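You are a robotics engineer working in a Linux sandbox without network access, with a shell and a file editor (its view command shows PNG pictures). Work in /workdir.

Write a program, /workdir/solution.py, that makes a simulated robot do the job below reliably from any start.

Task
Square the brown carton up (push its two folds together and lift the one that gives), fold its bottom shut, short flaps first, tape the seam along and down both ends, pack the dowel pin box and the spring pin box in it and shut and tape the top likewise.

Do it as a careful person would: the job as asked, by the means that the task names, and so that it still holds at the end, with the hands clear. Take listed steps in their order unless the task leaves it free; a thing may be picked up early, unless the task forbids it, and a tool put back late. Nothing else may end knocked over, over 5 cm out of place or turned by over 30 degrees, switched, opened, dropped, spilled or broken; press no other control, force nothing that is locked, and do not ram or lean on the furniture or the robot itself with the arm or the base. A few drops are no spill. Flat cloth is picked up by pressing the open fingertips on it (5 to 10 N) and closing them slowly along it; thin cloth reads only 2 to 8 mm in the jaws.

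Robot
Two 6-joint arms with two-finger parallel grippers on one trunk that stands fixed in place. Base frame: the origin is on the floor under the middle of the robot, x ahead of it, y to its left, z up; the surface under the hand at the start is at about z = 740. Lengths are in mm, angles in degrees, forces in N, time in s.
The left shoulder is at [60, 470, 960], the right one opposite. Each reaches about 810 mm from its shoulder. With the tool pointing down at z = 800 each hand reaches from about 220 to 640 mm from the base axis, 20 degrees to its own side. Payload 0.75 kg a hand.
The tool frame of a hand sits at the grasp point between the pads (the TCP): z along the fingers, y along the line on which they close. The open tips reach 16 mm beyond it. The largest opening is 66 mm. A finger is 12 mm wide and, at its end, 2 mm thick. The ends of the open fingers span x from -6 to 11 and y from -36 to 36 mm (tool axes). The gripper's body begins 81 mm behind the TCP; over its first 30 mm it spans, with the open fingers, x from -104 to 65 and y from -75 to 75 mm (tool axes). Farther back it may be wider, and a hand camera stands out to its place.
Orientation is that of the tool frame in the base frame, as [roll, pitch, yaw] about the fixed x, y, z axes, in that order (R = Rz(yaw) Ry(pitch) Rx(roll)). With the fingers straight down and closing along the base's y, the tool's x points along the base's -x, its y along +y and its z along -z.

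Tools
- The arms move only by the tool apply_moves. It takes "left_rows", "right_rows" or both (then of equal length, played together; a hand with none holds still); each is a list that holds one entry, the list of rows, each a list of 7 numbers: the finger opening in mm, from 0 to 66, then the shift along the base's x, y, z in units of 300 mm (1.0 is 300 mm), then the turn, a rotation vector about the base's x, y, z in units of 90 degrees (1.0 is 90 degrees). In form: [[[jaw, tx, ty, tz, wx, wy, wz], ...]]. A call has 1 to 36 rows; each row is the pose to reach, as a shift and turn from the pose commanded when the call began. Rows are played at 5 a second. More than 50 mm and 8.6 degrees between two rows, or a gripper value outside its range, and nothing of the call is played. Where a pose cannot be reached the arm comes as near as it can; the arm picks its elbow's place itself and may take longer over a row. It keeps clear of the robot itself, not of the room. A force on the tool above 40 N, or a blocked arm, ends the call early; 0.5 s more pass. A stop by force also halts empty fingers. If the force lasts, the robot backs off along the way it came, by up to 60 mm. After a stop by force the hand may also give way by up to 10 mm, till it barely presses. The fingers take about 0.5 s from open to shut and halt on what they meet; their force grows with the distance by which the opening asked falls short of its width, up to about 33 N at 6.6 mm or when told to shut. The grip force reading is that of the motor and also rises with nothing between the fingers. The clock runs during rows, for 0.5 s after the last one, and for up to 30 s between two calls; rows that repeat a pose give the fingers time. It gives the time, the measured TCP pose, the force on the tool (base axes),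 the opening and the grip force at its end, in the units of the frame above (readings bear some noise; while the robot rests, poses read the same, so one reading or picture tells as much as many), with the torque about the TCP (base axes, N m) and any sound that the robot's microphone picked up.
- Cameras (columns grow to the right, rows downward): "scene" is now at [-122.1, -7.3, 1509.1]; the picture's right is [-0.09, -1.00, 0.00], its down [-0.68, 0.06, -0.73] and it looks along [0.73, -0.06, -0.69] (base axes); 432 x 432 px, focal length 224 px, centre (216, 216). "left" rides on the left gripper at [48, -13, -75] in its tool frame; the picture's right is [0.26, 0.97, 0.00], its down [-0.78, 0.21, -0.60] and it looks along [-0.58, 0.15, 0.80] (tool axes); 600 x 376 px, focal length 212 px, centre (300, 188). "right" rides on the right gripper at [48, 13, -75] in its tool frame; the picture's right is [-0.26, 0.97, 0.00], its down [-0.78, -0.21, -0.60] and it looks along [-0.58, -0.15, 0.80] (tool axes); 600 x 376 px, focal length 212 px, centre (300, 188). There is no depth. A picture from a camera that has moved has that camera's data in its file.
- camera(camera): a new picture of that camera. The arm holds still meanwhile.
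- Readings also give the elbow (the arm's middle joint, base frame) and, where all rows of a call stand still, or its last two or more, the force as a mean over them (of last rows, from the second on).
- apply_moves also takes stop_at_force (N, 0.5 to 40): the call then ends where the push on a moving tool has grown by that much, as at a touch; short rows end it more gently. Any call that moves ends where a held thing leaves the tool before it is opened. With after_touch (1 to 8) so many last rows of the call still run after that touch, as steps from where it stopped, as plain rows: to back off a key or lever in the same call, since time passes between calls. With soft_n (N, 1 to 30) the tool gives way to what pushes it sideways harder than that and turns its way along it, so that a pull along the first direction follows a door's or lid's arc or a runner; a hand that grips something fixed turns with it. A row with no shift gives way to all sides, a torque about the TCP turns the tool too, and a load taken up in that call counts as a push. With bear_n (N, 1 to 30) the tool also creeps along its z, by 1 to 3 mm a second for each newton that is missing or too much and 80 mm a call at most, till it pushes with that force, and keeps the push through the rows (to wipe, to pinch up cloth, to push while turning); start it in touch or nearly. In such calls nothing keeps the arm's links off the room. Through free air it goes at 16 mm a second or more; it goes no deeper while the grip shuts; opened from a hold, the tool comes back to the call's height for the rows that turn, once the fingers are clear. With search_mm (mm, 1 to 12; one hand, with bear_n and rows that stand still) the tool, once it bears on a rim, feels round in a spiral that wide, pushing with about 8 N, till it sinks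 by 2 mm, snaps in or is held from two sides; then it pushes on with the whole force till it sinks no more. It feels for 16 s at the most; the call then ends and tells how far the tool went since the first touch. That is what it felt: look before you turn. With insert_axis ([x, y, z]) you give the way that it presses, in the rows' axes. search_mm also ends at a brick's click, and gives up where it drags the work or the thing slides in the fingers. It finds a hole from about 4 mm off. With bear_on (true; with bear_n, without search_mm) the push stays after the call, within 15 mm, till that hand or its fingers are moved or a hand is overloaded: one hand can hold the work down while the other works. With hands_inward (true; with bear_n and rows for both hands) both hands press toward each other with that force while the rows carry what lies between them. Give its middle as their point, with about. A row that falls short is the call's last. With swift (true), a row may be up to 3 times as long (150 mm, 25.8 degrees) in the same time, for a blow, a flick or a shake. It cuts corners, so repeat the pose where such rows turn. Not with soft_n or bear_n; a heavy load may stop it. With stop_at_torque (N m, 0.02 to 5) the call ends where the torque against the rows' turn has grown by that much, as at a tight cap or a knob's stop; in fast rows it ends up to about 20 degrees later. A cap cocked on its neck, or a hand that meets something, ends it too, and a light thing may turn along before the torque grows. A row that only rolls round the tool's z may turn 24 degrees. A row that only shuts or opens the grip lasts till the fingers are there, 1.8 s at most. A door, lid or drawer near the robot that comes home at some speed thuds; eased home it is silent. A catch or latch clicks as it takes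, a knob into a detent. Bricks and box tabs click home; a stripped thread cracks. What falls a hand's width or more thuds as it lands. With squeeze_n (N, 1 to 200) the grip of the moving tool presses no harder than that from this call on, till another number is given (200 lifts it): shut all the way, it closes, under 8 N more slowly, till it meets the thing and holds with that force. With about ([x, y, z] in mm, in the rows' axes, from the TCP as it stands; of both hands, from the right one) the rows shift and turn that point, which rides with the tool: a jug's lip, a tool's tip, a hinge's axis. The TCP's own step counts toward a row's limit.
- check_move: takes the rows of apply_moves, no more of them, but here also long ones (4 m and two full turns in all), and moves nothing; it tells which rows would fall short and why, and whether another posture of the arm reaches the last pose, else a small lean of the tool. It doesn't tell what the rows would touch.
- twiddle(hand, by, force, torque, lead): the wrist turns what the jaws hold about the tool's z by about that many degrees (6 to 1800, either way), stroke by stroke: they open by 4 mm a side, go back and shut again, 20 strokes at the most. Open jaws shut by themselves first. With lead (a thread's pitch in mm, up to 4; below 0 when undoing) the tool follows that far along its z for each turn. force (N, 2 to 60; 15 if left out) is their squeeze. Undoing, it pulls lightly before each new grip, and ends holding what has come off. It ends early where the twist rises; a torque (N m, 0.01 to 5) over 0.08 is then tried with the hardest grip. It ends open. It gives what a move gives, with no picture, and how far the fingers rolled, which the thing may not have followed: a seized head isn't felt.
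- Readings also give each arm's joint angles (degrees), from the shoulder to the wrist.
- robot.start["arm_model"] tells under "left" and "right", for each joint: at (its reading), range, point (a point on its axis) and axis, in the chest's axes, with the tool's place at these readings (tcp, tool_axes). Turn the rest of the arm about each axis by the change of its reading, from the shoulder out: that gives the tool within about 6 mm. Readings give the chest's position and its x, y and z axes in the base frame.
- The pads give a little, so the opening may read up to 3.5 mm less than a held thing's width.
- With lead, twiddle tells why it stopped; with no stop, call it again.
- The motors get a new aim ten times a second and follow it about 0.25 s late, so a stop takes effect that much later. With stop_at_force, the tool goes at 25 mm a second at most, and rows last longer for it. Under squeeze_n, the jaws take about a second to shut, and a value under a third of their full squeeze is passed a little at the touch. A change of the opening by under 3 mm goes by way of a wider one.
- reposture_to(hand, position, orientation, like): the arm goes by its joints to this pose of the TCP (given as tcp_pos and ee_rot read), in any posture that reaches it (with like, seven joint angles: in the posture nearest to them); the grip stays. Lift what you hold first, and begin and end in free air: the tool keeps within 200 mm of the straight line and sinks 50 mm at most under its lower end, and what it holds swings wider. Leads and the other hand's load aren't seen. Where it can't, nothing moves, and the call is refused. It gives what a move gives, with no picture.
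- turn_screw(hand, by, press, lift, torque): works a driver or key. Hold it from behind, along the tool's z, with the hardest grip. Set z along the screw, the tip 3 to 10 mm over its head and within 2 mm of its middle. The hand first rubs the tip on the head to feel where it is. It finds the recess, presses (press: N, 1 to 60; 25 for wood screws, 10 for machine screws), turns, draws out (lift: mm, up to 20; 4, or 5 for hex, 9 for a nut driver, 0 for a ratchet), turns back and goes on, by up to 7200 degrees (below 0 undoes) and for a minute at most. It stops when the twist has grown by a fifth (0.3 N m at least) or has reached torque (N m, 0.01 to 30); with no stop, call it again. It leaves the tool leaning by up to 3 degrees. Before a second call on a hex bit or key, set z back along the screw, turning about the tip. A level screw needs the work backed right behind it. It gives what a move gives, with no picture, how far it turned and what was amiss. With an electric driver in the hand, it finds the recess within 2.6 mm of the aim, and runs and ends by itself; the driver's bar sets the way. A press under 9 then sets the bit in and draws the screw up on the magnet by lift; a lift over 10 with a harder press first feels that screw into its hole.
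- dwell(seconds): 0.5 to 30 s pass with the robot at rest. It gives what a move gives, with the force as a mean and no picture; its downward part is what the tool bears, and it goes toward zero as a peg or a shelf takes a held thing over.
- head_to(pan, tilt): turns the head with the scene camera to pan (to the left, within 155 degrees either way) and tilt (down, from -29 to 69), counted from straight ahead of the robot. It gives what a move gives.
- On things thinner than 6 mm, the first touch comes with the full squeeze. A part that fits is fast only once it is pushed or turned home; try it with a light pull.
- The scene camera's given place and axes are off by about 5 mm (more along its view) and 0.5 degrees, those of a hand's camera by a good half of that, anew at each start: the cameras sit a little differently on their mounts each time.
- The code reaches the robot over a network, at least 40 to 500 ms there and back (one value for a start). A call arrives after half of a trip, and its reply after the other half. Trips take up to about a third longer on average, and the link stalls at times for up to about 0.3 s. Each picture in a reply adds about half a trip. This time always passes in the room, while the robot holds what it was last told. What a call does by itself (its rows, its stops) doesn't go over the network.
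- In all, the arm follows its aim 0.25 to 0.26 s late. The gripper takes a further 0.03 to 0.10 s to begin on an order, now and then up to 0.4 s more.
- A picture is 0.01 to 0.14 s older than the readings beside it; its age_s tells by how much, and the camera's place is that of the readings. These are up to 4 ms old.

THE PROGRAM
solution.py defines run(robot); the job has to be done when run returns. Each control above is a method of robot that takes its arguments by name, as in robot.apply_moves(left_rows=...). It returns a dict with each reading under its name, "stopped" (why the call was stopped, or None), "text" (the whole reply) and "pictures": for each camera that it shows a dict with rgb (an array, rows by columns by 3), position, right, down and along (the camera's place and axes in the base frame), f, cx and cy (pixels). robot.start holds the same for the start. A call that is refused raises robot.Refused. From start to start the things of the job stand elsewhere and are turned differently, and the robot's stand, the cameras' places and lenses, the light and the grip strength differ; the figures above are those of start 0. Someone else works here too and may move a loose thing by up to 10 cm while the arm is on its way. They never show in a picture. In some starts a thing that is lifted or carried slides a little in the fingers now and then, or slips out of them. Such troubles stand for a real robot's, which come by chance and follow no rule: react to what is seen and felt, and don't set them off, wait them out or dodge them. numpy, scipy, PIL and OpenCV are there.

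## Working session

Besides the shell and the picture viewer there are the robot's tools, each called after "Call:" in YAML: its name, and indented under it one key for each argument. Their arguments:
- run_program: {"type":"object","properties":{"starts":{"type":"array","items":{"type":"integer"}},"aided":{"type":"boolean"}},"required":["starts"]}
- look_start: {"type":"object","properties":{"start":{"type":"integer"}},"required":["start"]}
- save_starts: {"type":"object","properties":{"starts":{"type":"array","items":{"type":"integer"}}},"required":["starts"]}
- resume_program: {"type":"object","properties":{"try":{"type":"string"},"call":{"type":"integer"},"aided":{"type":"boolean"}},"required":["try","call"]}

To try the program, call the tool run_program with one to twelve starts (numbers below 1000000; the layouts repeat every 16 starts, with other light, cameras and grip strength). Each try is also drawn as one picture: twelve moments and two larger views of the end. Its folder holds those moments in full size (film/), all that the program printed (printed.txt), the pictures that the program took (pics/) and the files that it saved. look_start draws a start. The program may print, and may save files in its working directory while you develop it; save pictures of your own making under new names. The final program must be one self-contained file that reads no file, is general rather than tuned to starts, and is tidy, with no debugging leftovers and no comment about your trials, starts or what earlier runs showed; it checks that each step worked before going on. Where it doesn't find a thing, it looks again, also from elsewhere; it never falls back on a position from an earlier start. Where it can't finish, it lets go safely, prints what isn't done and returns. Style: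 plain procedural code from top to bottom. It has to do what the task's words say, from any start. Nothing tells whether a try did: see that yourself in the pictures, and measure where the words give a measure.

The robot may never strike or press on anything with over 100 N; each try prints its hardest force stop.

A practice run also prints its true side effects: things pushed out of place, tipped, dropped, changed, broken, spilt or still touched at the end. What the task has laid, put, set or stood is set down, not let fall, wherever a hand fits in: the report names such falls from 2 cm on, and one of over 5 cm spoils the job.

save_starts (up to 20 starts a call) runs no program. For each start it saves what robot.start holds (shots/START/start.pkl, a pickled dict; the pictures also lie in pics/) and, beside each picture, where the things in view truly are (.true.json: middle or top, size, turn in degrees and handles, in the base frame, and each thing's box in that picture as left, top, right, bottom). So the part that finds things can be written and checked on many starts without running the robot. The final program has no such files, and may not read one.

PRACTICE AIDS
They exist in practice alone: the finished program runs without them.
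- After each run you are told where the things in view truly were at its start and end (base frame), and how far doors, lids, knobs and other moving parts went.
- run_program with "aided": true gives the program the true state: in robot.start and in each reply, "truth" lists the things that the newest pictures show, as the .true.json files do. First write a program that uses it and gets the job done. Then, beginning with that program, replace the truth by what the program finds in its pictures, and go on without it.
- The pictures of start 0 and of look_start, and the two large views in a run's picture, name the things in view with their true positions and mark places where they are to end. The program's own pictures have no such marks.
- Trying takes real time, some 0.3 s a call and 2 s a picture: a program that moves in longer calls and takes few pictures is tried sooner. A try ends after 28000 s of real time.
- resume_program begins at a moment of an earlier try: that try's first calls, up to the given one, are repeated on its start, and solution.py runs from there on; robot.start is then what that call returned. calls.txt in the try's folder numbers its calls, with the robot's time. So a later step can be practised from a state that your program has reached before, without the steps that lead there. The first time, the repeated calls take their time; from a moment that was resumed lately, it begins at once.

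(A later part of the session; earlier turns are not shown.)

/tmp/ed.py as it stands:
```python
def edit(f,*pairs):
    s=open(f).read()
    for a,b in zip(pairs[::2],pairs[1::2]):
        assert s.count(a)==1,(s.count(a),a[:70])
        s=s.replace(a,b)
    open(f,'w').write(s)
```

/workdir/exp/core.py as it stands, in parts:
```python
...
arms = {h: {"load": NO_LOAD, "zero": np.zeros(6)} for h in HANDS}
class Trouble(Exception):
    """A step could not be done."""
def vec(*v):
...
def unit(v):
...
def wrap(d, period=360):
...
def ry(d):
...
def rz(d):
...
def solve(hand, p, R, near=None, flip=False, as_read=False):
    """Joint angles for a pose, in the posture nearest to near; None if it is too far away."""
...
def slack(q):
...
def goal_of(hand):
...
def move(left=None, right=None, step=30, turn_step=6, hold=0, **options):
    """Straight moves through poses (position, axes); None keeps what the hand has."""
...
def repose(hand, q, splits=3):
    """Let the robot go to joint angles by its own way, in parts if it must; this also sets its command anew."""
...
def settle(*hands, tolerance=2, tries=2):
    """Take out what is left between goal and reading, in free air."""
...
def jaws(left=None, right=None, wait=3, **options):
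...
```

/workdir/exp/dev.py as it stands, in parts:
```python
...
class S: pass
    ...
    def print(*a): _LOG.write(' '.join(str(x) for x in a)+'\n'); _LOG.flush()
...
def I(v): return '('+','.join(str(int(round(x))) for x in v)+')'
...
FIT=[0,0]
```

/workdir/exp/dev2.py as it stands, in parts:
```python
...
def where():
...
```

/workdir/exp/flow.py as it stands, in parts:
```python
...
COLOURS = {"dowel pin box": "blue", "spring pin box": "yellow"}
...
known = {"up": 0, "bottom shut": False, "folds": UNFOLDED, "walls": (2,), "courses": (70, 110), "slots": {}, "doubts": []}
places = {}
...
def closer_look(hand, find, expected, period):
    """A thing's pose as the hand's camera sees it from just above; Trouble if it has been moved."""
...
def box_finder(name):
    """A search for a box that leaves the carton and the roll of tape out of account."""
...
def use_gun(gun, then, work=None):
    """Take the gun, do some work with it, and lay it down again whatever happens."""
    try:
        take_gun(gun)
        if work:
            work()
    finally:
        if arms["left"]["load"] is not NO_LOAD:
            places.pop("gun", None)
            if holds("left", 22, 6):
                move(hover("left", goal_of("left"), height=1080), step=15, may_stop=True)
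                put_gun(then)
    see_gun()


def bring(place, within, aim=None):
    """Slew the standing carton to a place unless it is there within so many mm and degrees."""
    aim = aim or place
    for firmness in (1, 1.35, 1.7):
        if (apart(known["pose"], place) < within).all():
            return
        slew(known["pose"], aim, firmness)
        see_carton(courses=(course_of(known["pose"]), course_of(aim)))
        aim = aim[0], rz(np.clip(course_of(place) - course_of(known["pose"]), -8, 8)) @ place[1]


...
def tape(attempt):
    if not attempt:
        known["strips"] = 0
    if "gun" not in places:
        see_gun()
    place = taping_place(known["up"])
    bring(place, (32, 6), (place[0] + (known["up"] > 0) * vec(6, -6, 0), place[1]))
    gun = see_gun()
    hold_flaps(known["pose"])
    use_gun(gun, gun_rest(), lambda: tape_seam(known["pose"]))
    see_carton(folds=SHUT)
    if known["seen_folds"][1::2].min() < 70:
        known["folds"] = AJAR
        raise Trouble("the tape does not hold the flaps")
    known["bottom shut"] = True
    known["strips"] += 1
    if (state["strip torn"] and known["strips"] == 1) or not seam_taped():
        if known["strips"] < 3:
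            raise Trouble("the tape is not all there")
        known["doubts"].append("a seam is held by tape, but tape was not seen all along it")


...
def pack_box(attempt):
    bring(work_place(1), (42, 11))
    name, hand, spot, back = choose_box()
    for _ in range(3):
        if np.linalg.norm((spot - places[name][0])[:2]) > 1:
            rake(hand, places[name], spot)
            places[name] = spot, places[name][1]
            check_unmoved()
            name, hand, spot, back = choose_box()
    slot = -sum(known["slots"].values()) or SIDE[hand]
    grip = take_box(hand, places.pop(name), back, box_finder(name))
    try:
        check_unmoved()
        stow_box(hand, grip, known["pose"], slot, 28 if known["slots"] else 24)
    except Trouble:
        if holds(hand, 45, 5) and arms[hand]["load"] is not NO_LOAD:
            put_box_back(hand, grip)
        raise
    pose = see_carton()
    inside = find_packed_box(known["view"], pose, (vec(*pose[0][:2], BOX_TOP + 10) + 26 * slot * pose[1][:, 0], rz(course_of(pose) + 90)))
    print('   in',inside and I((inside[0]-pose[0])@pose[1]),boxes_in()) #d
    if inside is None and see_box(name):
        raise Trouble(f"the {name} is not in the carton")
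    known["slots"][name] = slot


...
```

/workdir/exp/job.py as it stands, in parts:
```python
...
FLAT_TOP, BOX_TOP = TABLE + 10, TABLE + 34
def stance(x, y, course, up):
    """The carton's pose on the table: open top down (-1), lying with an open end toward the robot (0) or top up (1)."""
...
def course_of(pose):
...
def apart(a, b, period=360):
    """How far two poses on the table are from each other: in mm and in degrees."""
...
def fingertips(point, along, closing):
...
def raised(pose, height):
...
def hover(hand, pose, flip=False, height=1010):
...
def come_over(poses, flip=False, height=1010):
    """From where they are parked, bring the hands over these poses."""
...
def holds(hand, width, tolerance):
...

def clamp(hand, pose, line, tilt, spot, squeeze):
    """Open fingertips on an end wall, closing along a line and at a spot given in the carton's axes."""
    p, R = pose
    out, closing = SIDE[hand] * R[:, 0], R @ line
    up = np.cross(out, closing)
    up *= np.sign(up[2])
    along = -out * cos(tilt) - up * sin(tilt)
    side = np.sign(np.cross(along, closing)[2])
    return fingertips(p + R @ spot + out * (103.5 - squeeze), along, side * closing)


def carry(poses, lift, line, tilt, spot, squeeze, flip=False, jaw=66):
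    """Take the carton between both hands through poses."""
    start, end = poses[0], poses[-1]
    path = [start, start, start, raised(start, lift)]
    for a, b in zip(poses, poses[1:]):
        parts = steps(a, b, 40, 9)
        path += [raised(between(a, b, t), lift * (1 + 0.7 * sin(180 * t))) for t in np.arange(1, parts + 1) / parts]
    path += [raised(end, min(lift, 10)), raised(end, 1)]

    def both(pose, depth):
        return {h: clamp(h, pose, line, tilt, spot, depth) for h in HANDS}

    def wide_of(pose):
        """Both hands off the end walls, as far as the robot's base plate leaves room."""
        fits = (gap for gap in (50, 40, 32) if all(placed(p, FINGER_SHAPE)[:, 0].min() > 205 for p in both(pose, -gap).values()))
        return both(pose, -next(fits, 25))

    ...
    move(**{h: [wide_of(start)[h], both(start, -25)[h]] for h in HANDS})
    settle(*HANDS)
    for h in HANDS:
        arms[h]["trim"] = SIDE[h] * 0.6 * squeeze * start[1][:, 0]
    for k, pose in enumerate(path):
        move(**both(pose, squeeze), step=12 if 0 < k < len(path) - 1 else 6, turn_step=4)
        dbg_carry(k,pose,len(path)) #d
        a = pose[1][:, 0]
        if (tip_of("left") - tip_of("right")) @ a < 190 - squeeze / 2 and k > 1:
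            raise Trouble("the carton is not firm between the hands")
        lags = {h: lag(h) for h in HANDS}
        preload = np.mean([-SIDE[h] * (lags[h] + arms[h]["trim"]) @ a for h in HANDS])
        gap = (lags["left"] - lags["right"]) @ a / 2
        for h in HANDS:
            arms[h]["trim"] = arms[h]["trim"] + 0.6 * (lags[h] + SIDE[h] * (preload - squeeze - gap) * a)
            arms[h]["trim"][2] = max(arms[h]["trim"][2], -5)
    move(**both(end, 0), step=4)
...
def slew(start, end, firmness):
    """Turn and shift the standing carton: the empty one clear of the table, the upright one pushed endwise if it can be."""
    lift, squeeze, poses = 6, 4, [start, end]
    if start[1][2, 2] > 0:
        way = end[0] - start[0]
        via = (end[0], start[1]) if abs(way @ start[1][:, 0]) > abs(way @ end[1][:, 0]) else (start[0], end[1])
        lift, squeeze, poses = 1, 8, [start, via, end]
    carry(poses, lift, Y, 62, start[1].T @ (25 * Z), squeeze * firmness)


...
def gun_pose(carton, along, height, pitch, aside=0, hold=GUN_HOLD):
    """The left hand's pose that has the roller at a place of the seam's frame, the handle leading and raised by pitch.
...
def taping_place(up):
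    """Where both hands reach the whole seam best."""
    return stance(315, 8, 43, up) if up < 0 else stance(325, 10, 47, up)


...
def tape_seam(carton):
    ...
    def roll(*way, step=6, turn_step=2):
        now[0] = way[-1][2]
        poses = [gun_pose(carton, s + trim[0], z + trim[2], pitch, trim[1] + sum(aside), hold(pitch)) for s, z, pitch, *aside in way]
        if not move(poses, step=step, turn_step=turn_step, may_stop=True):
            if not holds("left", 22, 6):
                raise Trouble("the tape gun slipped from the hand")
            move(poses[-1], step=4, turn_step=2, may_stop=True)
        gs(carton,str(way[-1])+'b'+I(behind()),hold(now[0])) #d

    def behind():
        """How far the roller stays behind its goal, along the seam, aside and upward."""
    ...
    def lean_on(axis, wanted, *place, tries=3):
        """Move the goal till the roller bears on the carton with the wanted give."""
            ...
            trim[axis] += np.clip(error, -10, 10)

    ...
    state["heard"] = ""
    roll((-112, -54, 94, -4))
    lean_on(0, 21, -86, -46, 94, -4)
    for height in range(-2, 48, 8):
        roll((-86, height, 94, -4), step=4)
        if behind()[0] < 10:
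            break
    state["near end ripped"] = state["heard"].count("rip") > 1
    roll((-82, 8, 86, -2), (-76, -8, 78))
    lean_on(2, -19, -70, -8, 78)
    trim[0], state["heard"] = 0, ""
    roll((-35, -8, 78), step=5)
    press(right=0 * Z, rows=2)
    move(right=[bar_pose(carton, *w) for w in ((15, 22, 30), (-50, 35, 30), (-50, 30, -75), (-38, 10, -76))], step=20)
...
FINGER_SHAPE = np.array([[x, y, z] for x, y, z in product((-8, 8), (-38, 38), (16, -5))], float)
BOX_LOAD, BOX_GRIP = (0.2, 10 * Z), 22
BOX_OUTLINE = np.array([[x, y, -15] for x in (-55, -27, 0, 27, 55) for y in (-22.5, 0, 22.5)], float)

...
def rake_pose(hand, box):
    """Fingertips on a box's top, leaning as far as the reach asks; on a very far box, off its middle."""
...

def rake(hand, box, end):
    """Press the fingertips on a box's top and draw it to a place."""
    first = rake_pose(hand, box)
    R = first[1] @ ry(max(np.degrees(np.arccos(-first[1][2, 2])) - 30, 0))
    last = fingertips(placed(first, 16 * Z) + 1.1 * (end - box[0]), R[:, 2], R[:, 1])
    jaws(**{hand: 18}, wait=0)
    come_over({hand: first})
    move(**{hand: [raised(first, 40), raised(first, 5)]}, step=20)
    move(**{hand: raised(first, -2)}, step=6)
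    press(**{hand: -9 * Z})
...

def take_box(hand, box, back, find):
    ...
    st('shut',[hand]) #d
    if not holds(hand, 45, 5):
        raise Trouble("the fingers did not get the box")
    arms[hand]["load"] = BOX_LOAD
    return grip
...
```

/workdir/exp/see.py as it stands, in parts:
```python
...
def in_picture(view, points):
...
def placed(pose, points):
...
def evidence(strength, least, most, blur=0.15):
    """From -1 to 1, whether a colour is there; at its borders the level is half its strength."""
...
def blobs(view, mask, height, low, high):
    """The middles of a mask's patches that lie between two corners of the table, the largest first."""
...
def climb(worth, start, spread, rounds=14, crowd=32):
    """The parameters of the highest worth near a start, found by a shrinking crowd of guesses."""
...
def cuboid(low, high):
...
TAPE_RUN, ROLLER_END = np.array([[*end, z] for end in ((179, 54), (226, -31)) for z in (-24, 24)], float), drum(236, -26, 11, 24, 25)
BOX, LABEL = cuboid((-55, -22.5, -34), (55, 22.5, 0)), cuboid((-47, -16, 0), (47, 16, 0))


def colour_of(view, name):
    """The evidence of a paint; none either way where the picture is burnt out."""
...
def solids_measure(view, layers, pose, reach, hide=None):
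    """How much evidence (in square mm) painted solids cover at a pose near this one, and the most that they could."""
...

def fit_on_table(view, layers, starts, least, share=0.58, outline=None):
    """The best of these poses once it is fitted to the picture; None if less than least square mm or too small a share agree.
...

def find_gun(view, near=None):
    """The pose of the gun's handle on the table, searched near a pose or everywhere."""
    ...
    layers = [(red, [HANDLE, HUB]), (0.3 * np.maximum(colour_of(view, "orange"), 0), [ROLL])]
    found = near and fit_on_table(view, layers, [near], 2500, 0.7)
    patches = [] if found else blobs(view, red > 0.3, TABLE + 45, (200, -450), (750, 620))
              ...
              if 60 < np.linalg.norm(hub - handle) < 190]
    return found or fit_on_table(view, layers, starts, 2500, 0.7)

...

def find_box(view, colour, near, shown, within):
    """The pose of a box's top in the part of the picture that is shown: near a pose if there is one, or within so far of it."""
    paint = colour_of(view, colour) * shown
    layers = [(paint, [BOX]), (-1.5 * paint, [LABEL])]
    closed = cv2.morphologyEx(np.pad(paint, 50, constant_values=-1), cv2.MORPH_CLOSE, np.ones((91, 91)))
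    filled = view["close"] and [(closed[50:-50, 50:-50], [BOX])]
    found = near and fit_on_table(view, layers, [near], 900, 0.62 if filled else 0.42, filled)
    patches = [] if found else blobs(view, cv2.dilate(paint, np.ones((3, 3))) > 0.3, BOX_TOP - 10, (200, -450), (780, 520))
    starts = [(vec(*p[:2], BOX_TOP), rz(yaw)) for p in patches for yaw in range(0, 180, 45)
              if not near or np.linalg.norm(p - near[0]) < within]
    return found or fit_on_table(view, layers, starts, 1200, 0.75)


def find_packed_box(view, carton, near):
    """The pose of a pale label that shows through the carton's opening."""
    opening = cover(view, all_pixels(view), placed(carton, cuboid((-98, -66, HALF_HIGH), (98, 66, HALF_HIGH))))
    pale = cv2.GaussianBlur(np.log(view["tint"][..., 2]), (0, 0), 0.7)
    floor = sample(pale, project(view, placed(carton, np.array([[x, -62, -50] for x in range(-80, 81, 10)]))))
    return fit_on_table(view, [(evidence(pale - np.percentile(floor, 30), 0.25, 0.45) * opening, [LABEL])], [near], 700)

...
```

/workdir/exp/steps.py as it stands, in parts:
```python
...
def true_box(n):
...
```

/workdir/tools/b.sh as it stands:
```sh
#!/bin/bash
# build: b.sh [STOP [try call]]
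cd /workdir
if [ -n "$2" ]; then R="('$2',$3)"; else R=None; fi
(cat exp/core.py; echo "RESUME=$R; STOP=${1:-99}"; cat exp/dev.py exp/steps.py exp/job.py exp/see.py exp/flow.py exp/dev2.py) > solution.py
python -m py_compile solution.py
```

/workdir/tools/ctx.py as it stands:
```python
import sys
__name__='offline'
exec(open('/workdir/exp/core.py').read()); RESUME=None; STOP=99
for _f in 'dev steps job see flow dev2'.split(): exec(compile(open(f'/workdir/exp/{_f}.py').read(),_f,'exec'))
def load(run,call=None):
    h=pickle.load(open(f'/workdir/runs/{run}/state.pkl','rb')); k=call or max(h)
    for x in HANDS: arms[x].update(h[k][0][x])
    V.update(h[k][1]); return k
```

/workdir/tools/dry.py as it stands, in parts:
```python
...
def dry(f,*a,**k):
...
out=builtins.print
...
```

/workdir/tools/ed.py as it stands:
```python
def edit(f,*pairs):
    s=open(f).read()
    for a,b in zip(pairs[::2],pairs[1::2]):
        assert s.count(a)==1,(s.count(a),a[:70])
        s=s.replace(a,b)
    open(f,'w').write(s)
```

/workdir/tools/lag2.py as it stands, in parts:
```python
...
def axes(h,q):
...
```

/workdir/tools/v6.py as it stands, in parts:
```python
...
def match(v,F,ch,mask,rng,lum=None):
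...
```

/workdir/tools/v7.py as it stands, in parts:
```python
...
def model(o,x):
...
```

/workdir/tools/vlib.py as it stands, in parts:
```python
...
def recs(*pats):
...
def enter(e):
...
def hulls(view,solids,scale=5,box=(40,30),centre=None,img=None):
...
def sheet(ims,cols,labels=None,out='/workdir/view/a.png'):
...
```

```bash
cd /workdir && for d in runs/094* runs/098* runs/099* runs/100*; do awk -v n=${d:5:3}${d:14} '/^== /{s=$2} /   in /{b=$3 $4} /^   fit/{if(p){print n,b,"from",f,"F" F,"err",e,"to",$2; p=0} f=$2} s==15&&/\[0 F/{p=1;e=$NF;F="";for(i=1;i<=NF;i++)if($i~/^F/)F=F" "substr($i,2)}' $d/log.txt | sed -E 's/\(([-0-9]+,[-0-9]+,[-0-9]+),[-0-9,]+\)/(\1)/g; s/\)76[0-9]/)/g'; done; grep -n "def dbg_carry" -A8 exp/steps.py | tail -3
```

```text
094231 ['(20,8).0','(-40,1).0'] from (316,-12,91) F 17 6 1 7 5 err (4,-5,-4) to (335,-3,46)
094233 ['(32,-1).0','(-36,-2).0'] from (327,-33,89) F 16 10 3 10 5 err (-2,2,-4) to (329,2,45)
094235 ['(25,1).0','(-38,8).0'] from (322,-16,89) F 17 7 2 7 6 err (-2,3,-4) to (328,2,45)
094236 ['(-41,-1).0','(21,-5).0'] from (317,-14,95) F 17 12 4 10 6 err (20,-17,-4) to (351,-19,45)
094236 ['(-41,-1).0','(21,-5).0'] from (351,-19,45) F 10 5 9 err (16,-17,-4) to (350,-17,46)
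094236 ['(-41,-1).0','(21,-5).0'] from (351,-17,46) F 10 1 9 err (17,-19,-4) to (350,-20,44)
094236 ['(-41,-1).0','(21,-5).0'] from (350,-20,44) F 11 2 11 err (15,-15,-4) to (349,-16,47)
094237 ['(36,10).0','(-23,4).0'] from (300,-41,80) F 22 6 13 11 err (-5,-3,-4) to (330,1,45)
094239 ['(38,5).0','(-27,1).0'] from (322,-45,87) F 22 6 14 11 8 err (-12,6,-4) to (324,7,44)
098257 ['(38,1).0','(-23,1).0'] from (310,-35,90) F 18 9 1 13 12 err (-2,-1,-4) to (322,3,45)
098260 ['(37,4).0','(-24,9).0'] from (312,-27,86) F 20 7 2 14 12 err (-13,5,-4) to (319,15,44)
098268 ['(-38,6).0','(22,9).0'] from (294,-14,93) F 23 11 9 14 15 14 err (4,-7,-4) to (335,-5,45)
099256 ['(28,8).0','(-36,-3).0'] from (322,-42,95) F 17 11 10 2 9 6 err (7,-6,-4) to (337,-5,45)
099261 ['(36,4).0','(-27,4).0'] from (312,-40,83) F 16 6 3 9 7 err (-21,18,-4) to (306,22,45)
099262 ['(38,3).0','(-25,7).0'] from (319,-37,84) F 15 5 4 10 4 err (-8,9,-4) to (314,10,45)
099273 ['(37,1).0','(-23,4).0'] from (309,-35,86) F 21 10 2 12 13 err (-3,-2,-4) to (326,5,44)
100258 ['(45,9).0','(-20,10).0'] from (305,-51,79) F 20 6 4 10 7 err (-32,28,-4) to (298,32,44)
100262 ['(37,-7).0','(-24,2).0'] from (319,-37,91) F 18 9 7 7 4 err (-7,10,-4) to (313,8,44)
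100264 ['(38,-3).0','(-24,2).0'] from (321,-34,87) F 14 9 4 9 8 err (-28,26,-4) to (296,32,45)
100266 ['(22,5).0','(-37,9).0'] from (305,-26,93) F 17 7 3 10 11 10 err (13,-12,-4) to (338,-8,45)
100270 ['(44,3).0','(-20,12).0'] from (308,-39,81) F 19 6 8 12 13 err (-6,0,-4) to (325,3,44)
100275 ['(26,3).0','(-35,8).0'] from (323,-14,89) F 19 7 2 12 13 err (20,-24,-4) to (350,-18,43)
100275 ['(26,3).0','(-35,8).0'] from (350,-18,43) F 16 4 15 15 err (17,-19,-4) to (347,-12,48)
44-def hang_true():
45-    ro,G=gun_true(); p,R=felt('left'); return I(R.T@(ro-p))+I(np.degrees(rotvec(R.T@G@GUN_HOLD[1].T)))
46-def see_hold():
```

```bash
cd /workdir && grep -c STOP runs/09[3-9]*/log.txt | grep -v ":0" | tr '\n' ' '; for d in runs/09[3-9]*; do awk -v n=$d '/^== /{s=$2} (s==6||s==15)&&/STOP/{print n,s,substr($0,1,70)}' $d/log.txt; done; sed -n '/^== 12/,$p' runs/100_start259/log.txt | cut -c1-130 | grep -v "   at "; cat > /tmp/v4.py <<'EOF'
exec(open('/workdir/tools/vlib.py').read())
ims=[];L=[]
for e in recs('100_start259'):
    if e['stage']==12 and (e['cam']!='scene' and e['call']<640): v=enter(e); ims.append(cv2.resize(v['rgb'][:,:,::-1].astype(np.uint8),None,fx=.62,fy=.62)); L.append(f"{e['call']} {e['tag']}")
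R=pickle.load(open('/workdir/runs/100_start259/reads.pkl','rb')); last=None
for k in sorted(R):
    t=R[k]['truth'].get('spring pin box')
    if t and k>480 and (t['centre'],t.get('tilt'))!=last: last=t['centre'],t.get('tilt'); __builtins__.print(k,last,t['yaw'],R[k]['right_tcp_pos'],R[k]['right_opening'])
sheet(ims[:8],4,L)
EOF
python /tmp/v4.py
```

```text
runs/093_start225/log.txt:1 runs/094_start231/log.txt:4 runs/094_start233/log.txt:2 runs/094_start235/log.txt:5 runs/094_start236/log.txt:13 runs/094_start237/log.txt:1 runs/094_start239/log.txt:5 runs/095_start9/log.txt:1 runs/097_start242/log.txt:3 runs/098_start256/log.txt:1 runs/098_start257/log.txt:3 runs/098_start260/log.txt:3 runs/098_start268/log.txt:3 runs/099_start256/log.txt:4 runs/099_start258/log.txt:1 runs/099_start259/log.txt:2 runs/099_start261/log.txt:4 runs/099_start262/log.txt:4 runs/099_start273/log.txt:3 runs/094_start236 15    [722] STOP stopped in row 5 (left hand): the force on the tool pass
runs/094_start236 15    [723] STOP stopped in row 6 (left hand): the force on the tool pass
runs/094_start236 15    [724] STOP stopped in row 4 (left hand): the force on the tool pass
runs/094_start236 15    [725] STOP stopped in row 5 (left hand): the force on the tool pass
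runs/094_start236 15    [726] STOP stopped in row 4 (left hand): the force on the tool pass
runs/094_start236 15    [876] STOP stopped in row 4 (left hand): the force on the tool pass
runs/094_start236 15    [877] STOP stopped in row 5 (left hand): the force on the tool pass
runs/094_start236 15    [878] STOP stopped in row 4 (left hand): the force on the tool pass
runs/094_start236 15    [879] STOP stopped in row 4 (left hand): the force on the tool pass
runs/094_start236 15    [880] STOP stopped in row 4 (left hand): the force on the tool pass
== 12 packing the second box @509
   box spr (536,-66,776) e(-13,-4,-17)
   plan spr right (515,-150) 23
   news 34.0
   box spr (507,-132,775) e(-23,-14,-74)
   plan spr right (507,-132) 33
   closer (53,39,3) 76 (1999,3155)
Trouble while packing the second box: what the hand came for has been moved
   fit (318,-36,93,92,-19,-54,-10,-13) 0.11 | e(-1,-3,0) z792 th87 ft=-19 lt=-18 rt=-19
   box spr (534,-112,774) e(4,6,0)
   plan spr right (515,-150) 30
   news 56.0
   box spr (477,-155,774) e(-35,-1,11)
   plan spr right (477,-155) 4
   closer (0,0,-3) 0 (788,3230)
   [606] STOP stopped in row 1 (right hand): the force on the tool passed its limit at 40 N (the reading
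Trouble while packing the second box: stopped in row 1 (right hand): the force on the tool passed its limit at 40 N (the readings 
   fit (318,-36,93,92,-19,-54,-10,-11) 0.11 | e(-1,-3,1) z792 th87 ft=-19 lt=-18 rt=-19
   box spr (514,-146,774) e(3,9,0)
   plan spr right (514,-146) 40
   closer (0,0,-3) 0 (1293,3259)
[631] shut: R (510,-145,767) d(-6,4,2) F(-1,-2,5) o33.5
Trouble while packing the second box: the fingers did not get the box
   fit (317,-36,93,92,-19,-54,-10,-11) 0.11 | e(-1,-3,0) z792 th87 ft=-19 lt=-18 rt=-19
   box spr (516,-145,774) e(3,8,0)
   plan spr right (516,-145) 43
   closer (0,0,-3) 0 (2580,4960)
[655] shut: R (515,-141,767) d(-4,7,2) F(8,5,9) o33.6
Trouble while packing the second box: the fingers did not get the box
   fit (318,-35,93,92,-19,-54,-10,-11) 0.11 | e(-1,-2,0) z792 th87 ft=-19 lt=-18 rt=-19
   box spr None true(518,-150,774)
Trouble while packing the second box: a box was not found
Not done: packing the second box, folding the top's short flaps, folding the top's long flaps, taping the top, putting the tape gu
481 ([549.0, -62.0, 757.0], 0) 122.0 [448.3, -369.3, 1079.1] 65.8
532 ([530.0, -118.0, 762.0], 90) 131.0 [500.1, -158.2, 776.0] 17.6
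581 ([531.0, -118.0, 762.0], 90) 131.0 [529.6, -104.7, 801.5] 18.2
582 ([532.0, -117.0, 762.0], 90) 131.0 [530.0, -104.3, 801.5] 18.2
583 ([512.0, -153.0, 763.0], 91) 131.0 [509.7, -141.2, 801.8] 18.2
584 ([512.0, -154.0, 762.0], 90) 131.0 [511.7, -145.7, 801.8] 18.2
605 ([518.0, -148.0, 767.0], 72) 131.0 [486.3, -142.8, 801.3] 65.9
606 ([520.0, -147.0, 767.0], 67) 131.0 [489.0, -140.4, 801.5] 65.9
607 ([520.0, -147.0, 767.0], 68) 131.0 [488.6, -140.8, 801.8] 65.8
608 ([511.0, -155.0, 762.0], 90) 131.0 [488.8, -141.0, 802.5] 65.8
631 ([513.0, -153.0, 763.0], 90) 131.0 [510.1, -145.2, 766.7] 33.5
633 ([513.0, -153.0, 762.0], 90) 131.0 [510.0, -145.1, 766.2] 45.6
655 ([518.0, -150.0, 763.0], 90) 129.0 [514.6, -140.9, 767.0] 33.6
657 ([518.0, -150.0, 762.0], 90) 129.0 [513.7, -141.4, 764.6] 45.6
```

View /workdir/view/a.png

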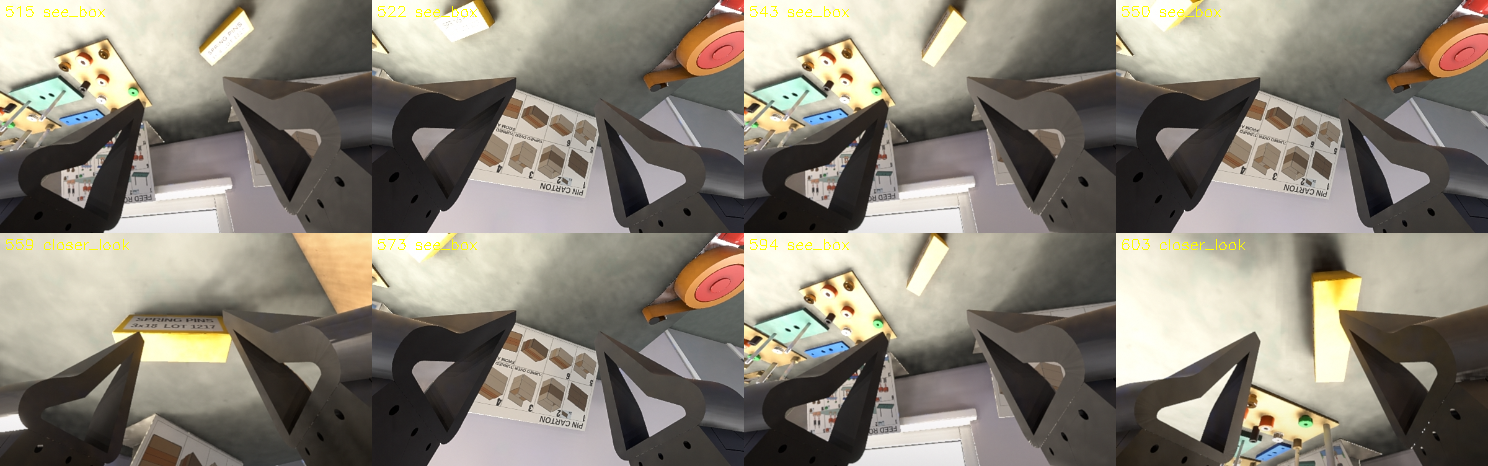

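```bash
cd /workdir && cat > /tmp/v4.py <<'EOF'
exec(open('/workdir/tools/vlib.py').read())
ims=[];L=[]
for e in recs('100_start259'):
    if e['stage']==12 and e['tag'] in('see_box','closer_look') and (e['call'] in(515,522,543,603) or e['cam']=='scene' and e['call']<530):
        v=enter(e); B=true_box('spring'); close=e['cam']!='scene'; box=(70,50) if close else (35,25); sc=2 if close else 4
        ims+=[hulls(v,[placed(B,BOX)],sc,box),hulls(v,[placed(B,BOX)],sc,box,img=colour_of(v,'yellow'))]
        r=find_box(v,'yellow',B,1,160); L+=[f"{e['call']}",(I(r[0]-B[0]) if r else '')+I(FIT)]
sheet(ims[:16],4,L)
EOF
python /tmp/v4.py; grep "box spr" runs/100_start259/log.txt | head -4
```

```text
   box spr (554,-26,774) e(6,-2,1)
   box spr (548,-60,774) e(-1,2,1)
   box spr None true(549,-62,774)
   box spr (536,-63,776) e(-13,-1,-18)
```

View /workdir/view/a.png

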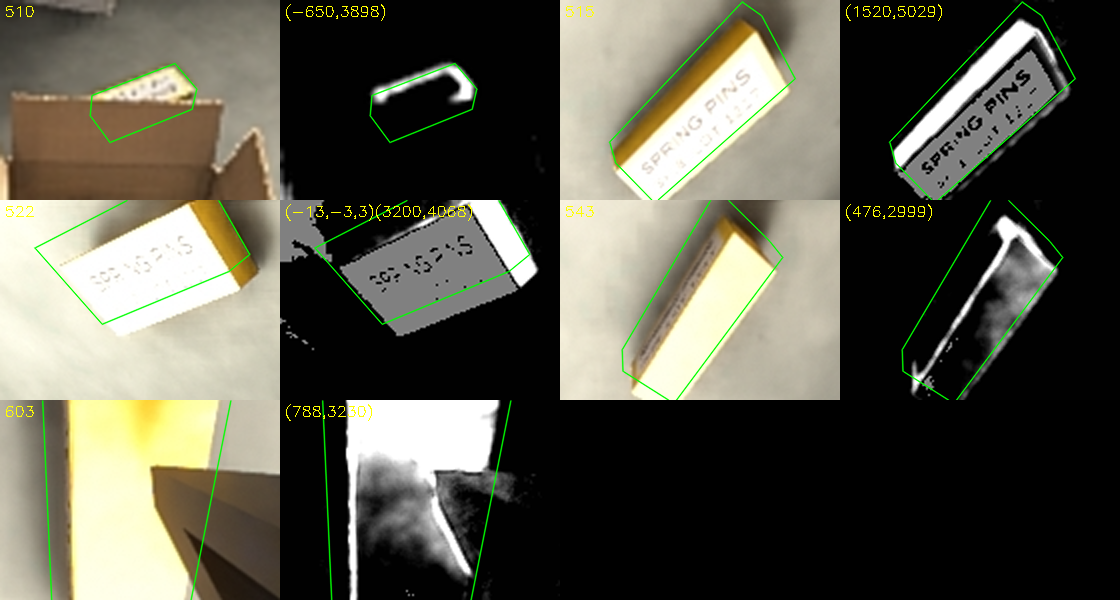

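```bash
cd /workdir && python - <<'EOF'
exec(open('/workdir/tools/ed.py').read())
s=open('exp/see.py').read()
a=s.index('def fit_on_table'); b=s.index('def find_gun(')
s=s[:a]+'''def fit_on_table(view, models, starts, least, share=0.58, outline=None):
    """The pose near one of these in which one of the models fits best; None if under least square mm or too small a share agree.

    The first, rough fit goes by the outline's layers if there are such."""
    def moved(pose, change):
        return pose[0] + change[:3], rz(change[3]) @ pose[1]

    def improved(layers, pose, reach, spread, rounds):
        measure = solids_measure(view, layers, pose, reach)
        pose = moved(pose, climb(lambda c: measure(moved(pose, c))[0] - c ** 2 @ (0.2, 0.2, 5, 0.2), np.zeros(4), spread, rounds, 20))
        return (*measure(pose), pose)

    def best(fits):
        return max(fits, key=lambda fit: 2 * fit[0] - fit[1])

    def fitted(layers):
        rough = best(improved(outline or layers, pose, 45, (14, 14, 0, 12), 8) for pose in starts)
        return improved(layers, rough[2], 18, (4, 4, 3 * view["close"], 3), 14)

    if not starts:
        return None
    agreed, most, pose = best(map(fitted, models))
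    FIT[:] = agreed, most #d
    return pose if agreed > max(least, share * most) else None


'''+s[b:]
a=s.index('def find_box('); b=s.index('def find_packed_box(')
s=s[:a]+'''def find_box(view, colour, near, shown, within):
    """The pose of a box's top in the part of the picture that is shown: near a pose if there is one, or within so far of it."""
    paint = colour_of(view, colour)
    glare = (view["rgb"][..., :2].min(2) > 243) * view["close"] * shown
    paint = np.where(glare, np.maximum(paint, 0), paint) * shown
    upright = [(paint + 0.4 * glare, [BOX]), (-1.5 * paint, [LABEL])]
    tipped = [(0.4 * (np.maximum(paint, 0) + glare), [TIPPED_BOX]), (0.6 * paint, [TIPPED_BOX[1::2]])]
    closed = cv2.morphologyEx(np.pad(paint + 0.4 * glare, 50, constant_values=-1), cv2.MORPH_CLOSE, np.ones((91, 91)))
    filled = view["close"] and [(closed[50:-50, 50:-50], [BOX])]
    found = near and fit_on_table(view, [upright, tipped], [near], 900, 0.62 if filled else 0.42, filled)
    patches = [] if found else blobs(view, cv2.dilate(paint, np.ones((3, 3))) > 0.3, BOX_TOP - 10, (200, -450), (780, 520))
    starts = [(vec(*p[:2], BOX_TOP), rz(yaw)) for p in patches for yaw in range(0, 180, 45)
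              if not near or np.linalg.norm(p - near[0]) < within]
    return found or fit_on_table(view, [upright, tipped] if near and within < np.inf else [upright], starts, 1200, 0.75)


'''+s[b:]
s=s.replace('fit_on_table(view, layers, [near], 2500, 0.7)','fit_on_table(view, [layers], [near], 2500, 0.7)').replace('fit_on_table(view, layers, starts, 2500, 0.7)','fit_on_table(view, [layers], starts, 2500, 0.7)')
s=s.replace('fit_on_table(view, [(evidence(pale - np.percentile(floor, 30), 0.25, 0.45) * opening, [LABEL])], [near], 700)','fit_on_table(view, [[(evidence(pale - np.percentile(floor, 30), 0.25, 0.45) * opening, [LABEL])]], [near], 700)')
s=s.replace('''cuboid((-47, -16, 0), (47, 16, 0))
''','''cuboid((-47, -16, 0), (47, 16, 0))
TIPPED_BOX = cuboid((-55, -17, -34), (55, 17, 11))
''')
open('exp/see.py','w').write(s)
EOF
cat > /tmp/vb.py <<'EOF'
exec(open('/workdir/tools/vlib.py').read())
import sys
rg=np.random.default_rng(1); E=[]
for e in recs(*sys.argv[1:]):
    if e['cam']!='scene' and e['tag'] in('closer_look','see_box') and e.get('stage') in(11,12):
        v=enter(e); out=[]
        for n in('dowel','spring'):
            if n+' pin box' not in S.truth: continue
            B=true_box(n)
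            if np.linalg.norm(B[0]-v['eye'])>(160 if e['tag']=='closer_look' else 420) or not in_picture(v,B[0][None])[0] or e['cart'] is not None and np.linalg.norm((B[0]-e['cart'][0])[:2])<70: continue
            F=[]
            for k in range(2):
                f=find_box(v,COLOURS[n+' pin box'],(B[0]+np.r_[rg.normal(0,8,2),0],rz(rg.normal(0,5))@B[1]),1,0)
                F.append(None if f is None else np.r_[(f[0]-B[0])[:2],wrap(course_of(f)-course_of(B),180),100*FIT[0]/FIT[1]])
            ok=[f for f in F if f is not None]; E+=[np.r_[e['tag']=='see_box',f] for f in ok]
            if len(ok)<2 or np.abs(ok)[:,:3].max()>7 or min(f[3] for f in ok)<75: __builtins__.print(e['run'][-3:],e['call'],e['tag'][:3],n[:3],S.truth[n+' pin box'].get('tilt'),*[f is not None and I(f) for f in F])
E=np.array(E)
for k in(0,1): __builtins__.print(k,(E[:,0]==k).sum(),np.sqrt((E[E[:,0]==k,1:4]**2).mean(0)))
EOF
(timeout 500 python /tmp/vb.py 098 099 > /tmp/o1 2>&1 &) ; timeout 500 python /tmp/vb.py 100; sleep 20; cat /tmp/o1
```

```text
258 422 see dow 0 (10,-3,0,88) (10,-3,-1,88)
259 430 see spr 0 (7,0,0,95) (7,0,0,96)
259 437 see dow 0 (8,1,1,77) (8,1,1,77)
259 437 see spr 0 (-11,-2,-18,92) (-10,-2,-18,92)
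259 470 see spr 0 (7,-1,0,95) (7,-1,0,95)
259 477 see dow 0 (11,2,1,84) (10,2,1,84)
259 477 see spr 0 (-12,-2,-16,97) (-11,-4,-15,97)
259 515 see spr 0 (7,0,0,95) (7,0,0,95)
259 522 see spr 0 (-12,-2,-17,96) (-12,-2,-16,96)
259 550 see spr 90 (25,-15,-22,91) (25,-15,-22,92)
262 495 see dow 0 (10,1,0,92) (10,1,0,92)
262 503 clo dow 0 (7,2,0,87) (8,2,0,87)
0 34 [4.5 3.5 0.8]
1 36 [9.6 4.5 8.6]
256 419 see spr 0 (5,9,-1,100) (4,9,-2,100)
256 442 see spr 0 (3,9,-2,99) (3,9,-1,99)
257 509 see dow 0 (8,2,0,95) (8,2,0,95)
256 425 see spr 0 (4,9,-1,99) (3,9,-2,99)
256 448 see dow 0 (9,13,-2,92) (9,13,-2,92)
256 448 see spr 0 (2,10,-1,99) (2,10,-1,99)
258 438 see dow 0 (9,0,-1,88) (9,0,0,87)
258 445 see spr 0 (10,0,0,97) (10,0,0,98)
258 469 see dow 0 (10,0,0,88) (10,0,-1,88)
258 476 see spr 0 (9,1,0,97) (9,1,0,97)
258 500 clo dow 0 (8,0,-1,85) (7,0,-1,85)
259 676 see dow 0 (7,0,0,75) (7,0,1,75)
259 676 see spr 0 False False
262 478 clo dow 0 (8,3,1,84) (8,3,0,87)
273 458 clo spr 0 (2,-5,0,66) (1,-5,0,64)
0 42 [4.2 3.  0.8]
1 26 [7.2 6.2 1.1]
```

```bash
cd /workdir && python - <<'EOF'
exec(open('/workdir/tools/ed.py').read())
edit('exp/job.py',
'''def rake(hand, box, end):
    """Press the fingertips on a box's top and draw it to a place."""
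    first = rake_pose(hand, box)
    R = first[1] @ ry(max(np.degrees(np.arccos(-first[1][2, 2])) - 30, 0))
    last = fingertips(placed(first, 16 * Z) + 1.1 * (end - box[0]), R[:, 2], R[:, 1])
    jaws(**{hand: 18}, wait=0)
    come_over({hand: first})
    move(**{hand: [raised(first, 40), raised(first, 5)]}, step=20)
''','''def rake(hand, box, end, find):
    """Press the fingertips on a box's top, behind its middle so that it does not tip, and draw it to a place."""
    jaws(**{hand: 66}, wait=0)
    come_over({hand: rake_pose(hand, box)})
    move(**{hand: raised(rake_pose(hand, box), 55)}, step=20)
    settle(hand)
    box = closer_look(hand, find, box, 180)
    way, across = (end - box[0]) * [1, 1, 0], box[1][:, 1]
    first = rake_pose(hand, (vec(*box[0][:2], BOX_TOP) - 7 * (unit(way) @ across) * across, box[1]))
    R = first[1] @ ry(max(np.degrees(np.arccos(-first[1][2, 2])) - 30, 0))
    last = fingertips(placed(first, 16 * Z) + 1.1 * way, R[:, 2], R[:, 1])
    jaws(**{hand: 18}, wait=0)
    move(**{hand: [raised(first, 30), raised(first, 5)]}, step=15)
''',
'''    if not holds(hand, 45, 5):
        raise Trouble("the fingers did not get the box")
''','''    if not holds(hand, *BOX_WIDTHS):
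        raise Trouble("the fingers did not get the box")
''',
'''BOX_LOAD, BOX_GRIP = (0.2, 10 * Z), 22
''','''BOX_LOAD, BOX_GRIP, BOX_WIDTHS = (0.2, 10 * Z), 22, (40, 10)
''',
# clamp with half length
'''def clamp(hand, pose, line, tilt, spot, squeeze):
    """Open fingertips on an end wall, closing along a line and at a spot given in the carton's axes."""''',
'''def clamp(hand, pose, line, tilt, spot, reach):
    """Open fingertips so far from the carton's middle, closing along a line and at a spot given in the carton's axes."""''',
'''out * (103.5 - squeeze), along''','''out * reach, along''',
'''def carry(poses, lift, line, tilt, spot, squeeze, flip=False, jaw=66):
    """Take the carton between both hands through poses."""''','''def carry(poses, lift, line, tilt, spot, squeeze, flip=False, jaw=66, half=103.5):
    """Take the carton through poses between both hands, which bear on the walls that are half away along the poses' x."""''',
'''clamp(h, pose, line, tilt, spot, depth)''','''clamp(h, pose, line, tilt, spot, half - depth)''',
'''Both hands off the end walls''','''Both hands off the walls''',
'''@ a < 190 - squeeze / 2 and k > 1''','''@ a < 2 * half - 17 - squeeze / 2 and k > 1''',
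'''    """Turn and shift the standing carton: the empty one clear of the table, the upright one pushed endwise if it can be."""
    lift, squeeze, poses = 6, 4, [start, end]
    if start[1][2, 2] > 0:
        way = end[0] - start[0]
        via = (end[0], start[1]) if abs(way @ start[1][:, 0]) > abs(way @ end[1][:, 0]) else (start[0], end[1])
        lift, squeeze, poses = 1, 8, [start, via, end]
    carry(poses, lift, Y, 62, start[1].T @ (25 * Z), squeeze * firmness)
''','''    """Turn and shift the standing carton: the empty one clear of the table, the upright one pushed the way the hands bear."""
    lift, squeeze, half, poses = 6, 4, 103.5, [start, end]
    if start[1][2, 2] > 0:
        way = end[0] - start[0]
        via = (end[0], start[1]) if abs(way @ start[1][:, 0]) > abs(way @ end[1][:, 0]) else (start[0], end[1])
        lift, squeeze, poses = 1, 10, [start, via, end]
        if course_of(start) < 65 and apart(start, end)[1] < 15 and abs(way @ start[1][:, 1]) > max(abs(way @ start[1][:, 0]), 10):
            half, squeeze, poses = 73.5, 7, [(p, R @ rz(90)) for p, R in (start, end)]
    carry(poses, lift, Y, 62, start[1].T @ (25 * Z), squeeze * firmness, half=half)
''',
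# taping
'''        if not move(poses, step=step, turn_step=turn_step, may_stop=True):
            if not holds("left", 22, 6):
                raise Trouble("the tape gun slipped from the hand")
            move(poses[-1], step=4, turn_step=2, may_stop=True)
''','''        move(poses, step=step, turn_step=turn_step)
        if not holds("left", 22, 6):
            raise Trouble("the tape gun slipped from the hand")
''',
'''    for height in range(-2, 48, 8):
        roll((-86, height, 94, -4), step=4)
        if behind()[0] < 10:
            break
''','''    for height in range(-2, 48, 8):
        roll((-86, height, 94, -4), step=4)
        if behind()[0] < 5:
            break
    trim[2] = height - 8
''',
'''    lean_on(2, -19, -70, -8, 78)
''','''    lean_on(2, -19, -70, -8, 78)
    if behind()[0] > 20:
        raise Trouble("the roller caught on the carton's edge")
''')
edit('exp/flow.py',
'''rake(hand, places[name], spot)''','''rake(hand, places[name], spot, box_finder(name))''',
'''holds(hand, 45, 5)''','''holds(hand, *BOX_WIDTHS)''',
'''                move(hover("left", goal_of("left"), height=1080), step=15, may_stop=True)
''','''                move(hover("left", goal_of("left"), height=1080), step=15, may_stop=True)
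                repose("left", arms["left"]["q"])
''',
'''    bring(place, (32, 6), (place[0] + (known["up"] > 0) * vec(6, -6, 0), place[1]))
''','''    bring(place, (19, 6))
''',
'''def bring(place, within, aim=None):
    """Slew the standing carton to a place unless it is there within so many mm and degrees."""
    aim = aim or place
    for firmness in (1, 1.35, 1.7):
''','''def bring(place, within):
    """Slew the standing carton to a place unless it is there within so many mm and degrees."""
    aim = place
    for firmness in (1, 1.15, 1.4, 1.7):
''')
edit('exp/job.py','stance(325, 10, 47, up)','stance(328, 7, 47, up)')
EOF
sed -n 1,30p tools/dry.py; grep -n "def release_box" -A6 exp/job.py
```

```text
# dry run: reach of a step without the simulator
exec(open('/workdir/tools/ctx.py').read())
import builtins
LOW={}
def _upd():
    r={}
    for h in HANDS:
        q=arms[h]['q']; m,pt=arms[h]['load']; p,R=links(h,q-m*LOAD_BEND*levers(h,q,pt))[:2]
        r.update({h+'_tcp_pos':p,h+'_ee_rot':Rotation.from_matrix(R).as_euler('xyz',degrees=True),h+'_joint angles':np.insert(q,2,0),h+'_opening':arms[h]['jaw'],h+'_force':np.zeros(3),h+'_grip_force':0})
    state['reading']=r
def play(plan,hold=0,pushes=None,**o):
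    for h,Q in plan.items():
        last=arms[h]['q']
        for q in Q:
            l=LOW.setdefault(h,[99,99,0,0]); s=np.minimum(q-LIMITS[:,0],LIMITS[:,1]-q)
            if s.min()<l[0]: l[0]=s.min(); l[3]=int(s.argmin())
            l[1]=min(l[1],q[2]); l[2]=max(l[2],np.abs(q-last).max()); last=q
        arms[h]['q']=Q[-1]
    _upd(); return True
def call(name,**a):
    _upd(); return dict(state['reading'],stopped=None,text='')
def nothing(*a,**k): return ''
st=cs=tr=gs=pic=dbg_carry=wall=hang_true=print=nothing
def see_hold(): return GUN_HOLD
def touch_down(*hands): return {h:TABLE for h in hands}
def dry(f,*a,**k):
    LOW.clear()
    for h in HANDS: arms[h].update(q=vec(20,0,88,0,90,0),jaw=66,load=(0,np.zeros(3)),bias=np.zeros(6),way=np.zeros(6))
    _upd()
    try: f(*a,**k)
815:def release_box(hand, above):
816-    arms[hand]["load"] = NO_LOAD
817-    jaws(**{hand: 50}, wait=3)
818-    move(**{hand: above}, step=12)
819-    park(hand)
820-
821-
```

```bash
cd /workdir && python - <<'EOF'
exec(open('/workdir/tools/ed.py').read())
edit('exp/job.py',
'''        move(poses, step=step, turn_step=turn_step)
        if not holds("left", 22, 6):
            raise Trouble("the tape gun slipped from the hand")
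''','''        move(poses, step=step, turn_step=turn_step)
''',
'''        roll((-86, height, 94, -4), step=4)
        if behind()[0] < 5:
''','''        on_corner = behind()[0] < 10
        roll((-86, height, 94, -4), step=4)
        if on_corner or behind()[0] < 5:
''')
EOF
sed -n 30,40p tools/dry.py; cat > /tmp/d1.py <<'EOF'
exec(open('/workdir/tools/dry.py').read())
check_unmoved=nothing
for s in((298,32,44),(350,-18,43),(365,-35,50),(285,45,40)):
    out(s,dry(slew,stance(*s,1),taping_place(1),1))
for s in((328,7,47),(341,-6,47),(349,-15,48),(347,7,41),(315,20,53),(328,-12,53),(328,-12,41)):
    c=stance(*s,1); out(s,[round(solve('left',*gun_pose(c,*w),flip=True)[2]) for w in((-140,-56,94),(-112,-54,94),(-86,-46,94))],[round(slack(solve('left',*gun_pose(c,*w),flip=False))) for w in((-112,-54,94),(124,-12,3),(102,-42,3),(114,-44,78))])
EOF
python /tmp/d1.py
```

```text
    try: f(*a,**k)
    except Trouble as e:
        import traceback; return 'X'+str(e)[4]+str([t.lineno for t in traceback.extract_tb(e.__traceback__)][1:-1])
    return ' '.join(f'{h[0]}{l[0]:.0f}q{l[3]}/{l[1]:.0f}'+(f'!{l[2]:.0f}' if l[2]>16 else '') for h,l in LOW.items())
out=builtins.print
check_unmoved=nothing
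def see_held_gun(e): return GUN_HOLD
def holds(*a): return True
def closer_look(h,f,e,p): return e
(298, 32, 44) l34q4/88 r21q1/42
(350, -18, 43) l34q4/88 r21q1/42
(365, -35, 50) l34q4/88 r13q2/31
(285, 45, 40) l34q4/88 r21q1/42
(328, 7, 47) [70, 76, 81] [40, 20, 16, 61]
(341, -6, 47) [65, 71, 76] [37, 18, 15, 58]
(349, -15, 48) [59, 66, 71] [34, 18, 15, 56]
(347, 7, 41) [78, 82, 85] [44, 11, 9, 55]
(315, 20, 53) [66, 74, 79] [38, 25, 21, 61]
(328, -12, 53) [52, 61, 67] [31, 24, 20, 61]
(328, -12, 41) [72, 77, 81] [41, 14, 11, 55]
```

```bash
cd /workdir && cat > /tmp/r1.py <<'EOF'
import pickle,re,glob,numpy as np
np.set_printoptions(precision=0,suppress=True)
for d in ['100_start275','100_start266','100_start270','100_start262','094_start236','099_start256']:
    R=pickle.load(open(f'/workdir/runs/{d}/reads.pkl','rb')); stg=0; n=0
    for l in open(f'/workdir/runs/{d}/log.txt'):
        if l.startswith('== '): stg=l.split()[1]
        m=re.match(r'\[(\d+)\] \((-140|-112|-86), (-56|-54|-46), ',l)
        if m and stg=='15' and n<3:
            n+=1; r=R[int(m[1])]; print(d[-3:],m[2],np.array(r['left_joint angles'])[[0,1,3,4,5,6]],np.array(r['left_force']),np.array(r['left_tcp_pos']))
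R=pickle.load(open(f'/workdir/runs/100_start275/reads.pkl','rb'))
for k in(662,663): print(R[k]['stopped'][:400],R[k]['left_force'],R[k]['left_joint angles'])
EOF
python /tmp/r1.py
```

```text
275 -140 [ 83.  42.  50. -34.  61.  52.] [-2. 24. -9.] [ 230. -150.  989.]
275 -112 [ 82.  41.  54. -34.  59.  50.] [ 0. -0. -2.] [ 245. -139.  967.]
275 -86 [ 81.  41.  56. -33.  58.  50.] [-1.  7. -5.] [ 247. -137.  960.]
266 -140 [ 84.  38.  57. -32.  57.  55.] [-1. 20. -8.] [ 218. -143.  981.]
266 -112 [ 82.  34.  64. -32.  53.  56.] [  1. -24.  -3.] [ 233. -125.  983.]
266 -86 [ 80.  30.  69. -30.  50.  56.] [  0. -23.  -4.] [ 242. -110.  991.]
270 -140 [ 88.  34.  65. -44.  54.  61.] [ 2. 18. -5.] [ 196. -135.  993.]
270 -112 [ 86.  30.  72. -44.  50.  61.] [ -1. -20.  -5.] [ 210. -116.  992.]
270 -86 [ 84.  26.  76. -42.  48.  61.] [ -3. -22.  -5.] [ 222. -102.  999.]
262 -140 [ 85.  32.  67. -34.  55.  54.] [ 0. 18. -5.] [ 208. -117.  983.]
262 -112 [ 83.  29.  73. -34.  52.  53.] [  1. -22.  -4.] [ 221. -100.  980.]
262 -86 [ 81.  26.  77. -32.  50.  53.] [ -2. -22.  -3.] [229. -86. 988.]
236 -140 [ 84.  42.  52. -39.  57.  54.] [-2. 24. -8.] [ 232. -161.  991.]
236 -112 [ 83.  41.  56. -39.  54.  54.] [ 0.  3. -2.] [ 243. -150.  966.]
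236 -86 [ 82.  41.  58. -38.  53.  54.] [-2. 16. -6.] [ 245. -148.  960.]
256 -140 [ 84.  38.  57. -35.  60.  54.] [-2. 21. -8.] [ 223. -134.  984.]
256 -112 [ 82.  34.  65. -36.  55.  54.] [  1. -23.  -3.] [ 237. -117.  985.]
256 -86 [ 80.  30.  69. -33.  53.  54.] [ -1. -24.  -4.] [ 248. -103.  992.]
stopped in row 4 (left hand): the force on the tool passed its limit at 40 N (the readings are from after the stop); the commanded pose is now the measured one [-2.8, 19.9, -7.1] [82.3, 41.5, 0.0, 54.5, -34.0, 59.7, 51.4]
stopped in row 7 (left hand): the force on the tool passed its limit at 40 N (the readings are from after the stop); the commanded pose is now the measured one [0.0, -0.1, -2.3] [81.6, 41.2, 0.0, 54.1, -33.7, 59.1, 50.5]
```

```bash
cd /workdir && python - <<'EOF'
exec(open('/workdir/tools/ed.py').read())
edit('exp/job.py','stance(328, 7, 47, up)','stance(327, 11, 46, up)',
'''    roll((-112, -54, 94, -4))
''','''    roll((-112, -54, 94, -4), step=4)
''')
edit('exp/flow.py','bring(place, (19, 6))','bring(place, (11, 4) if attempt else (17, 6))')
EOF
tools/b.sh
```

```text
(no output)
```

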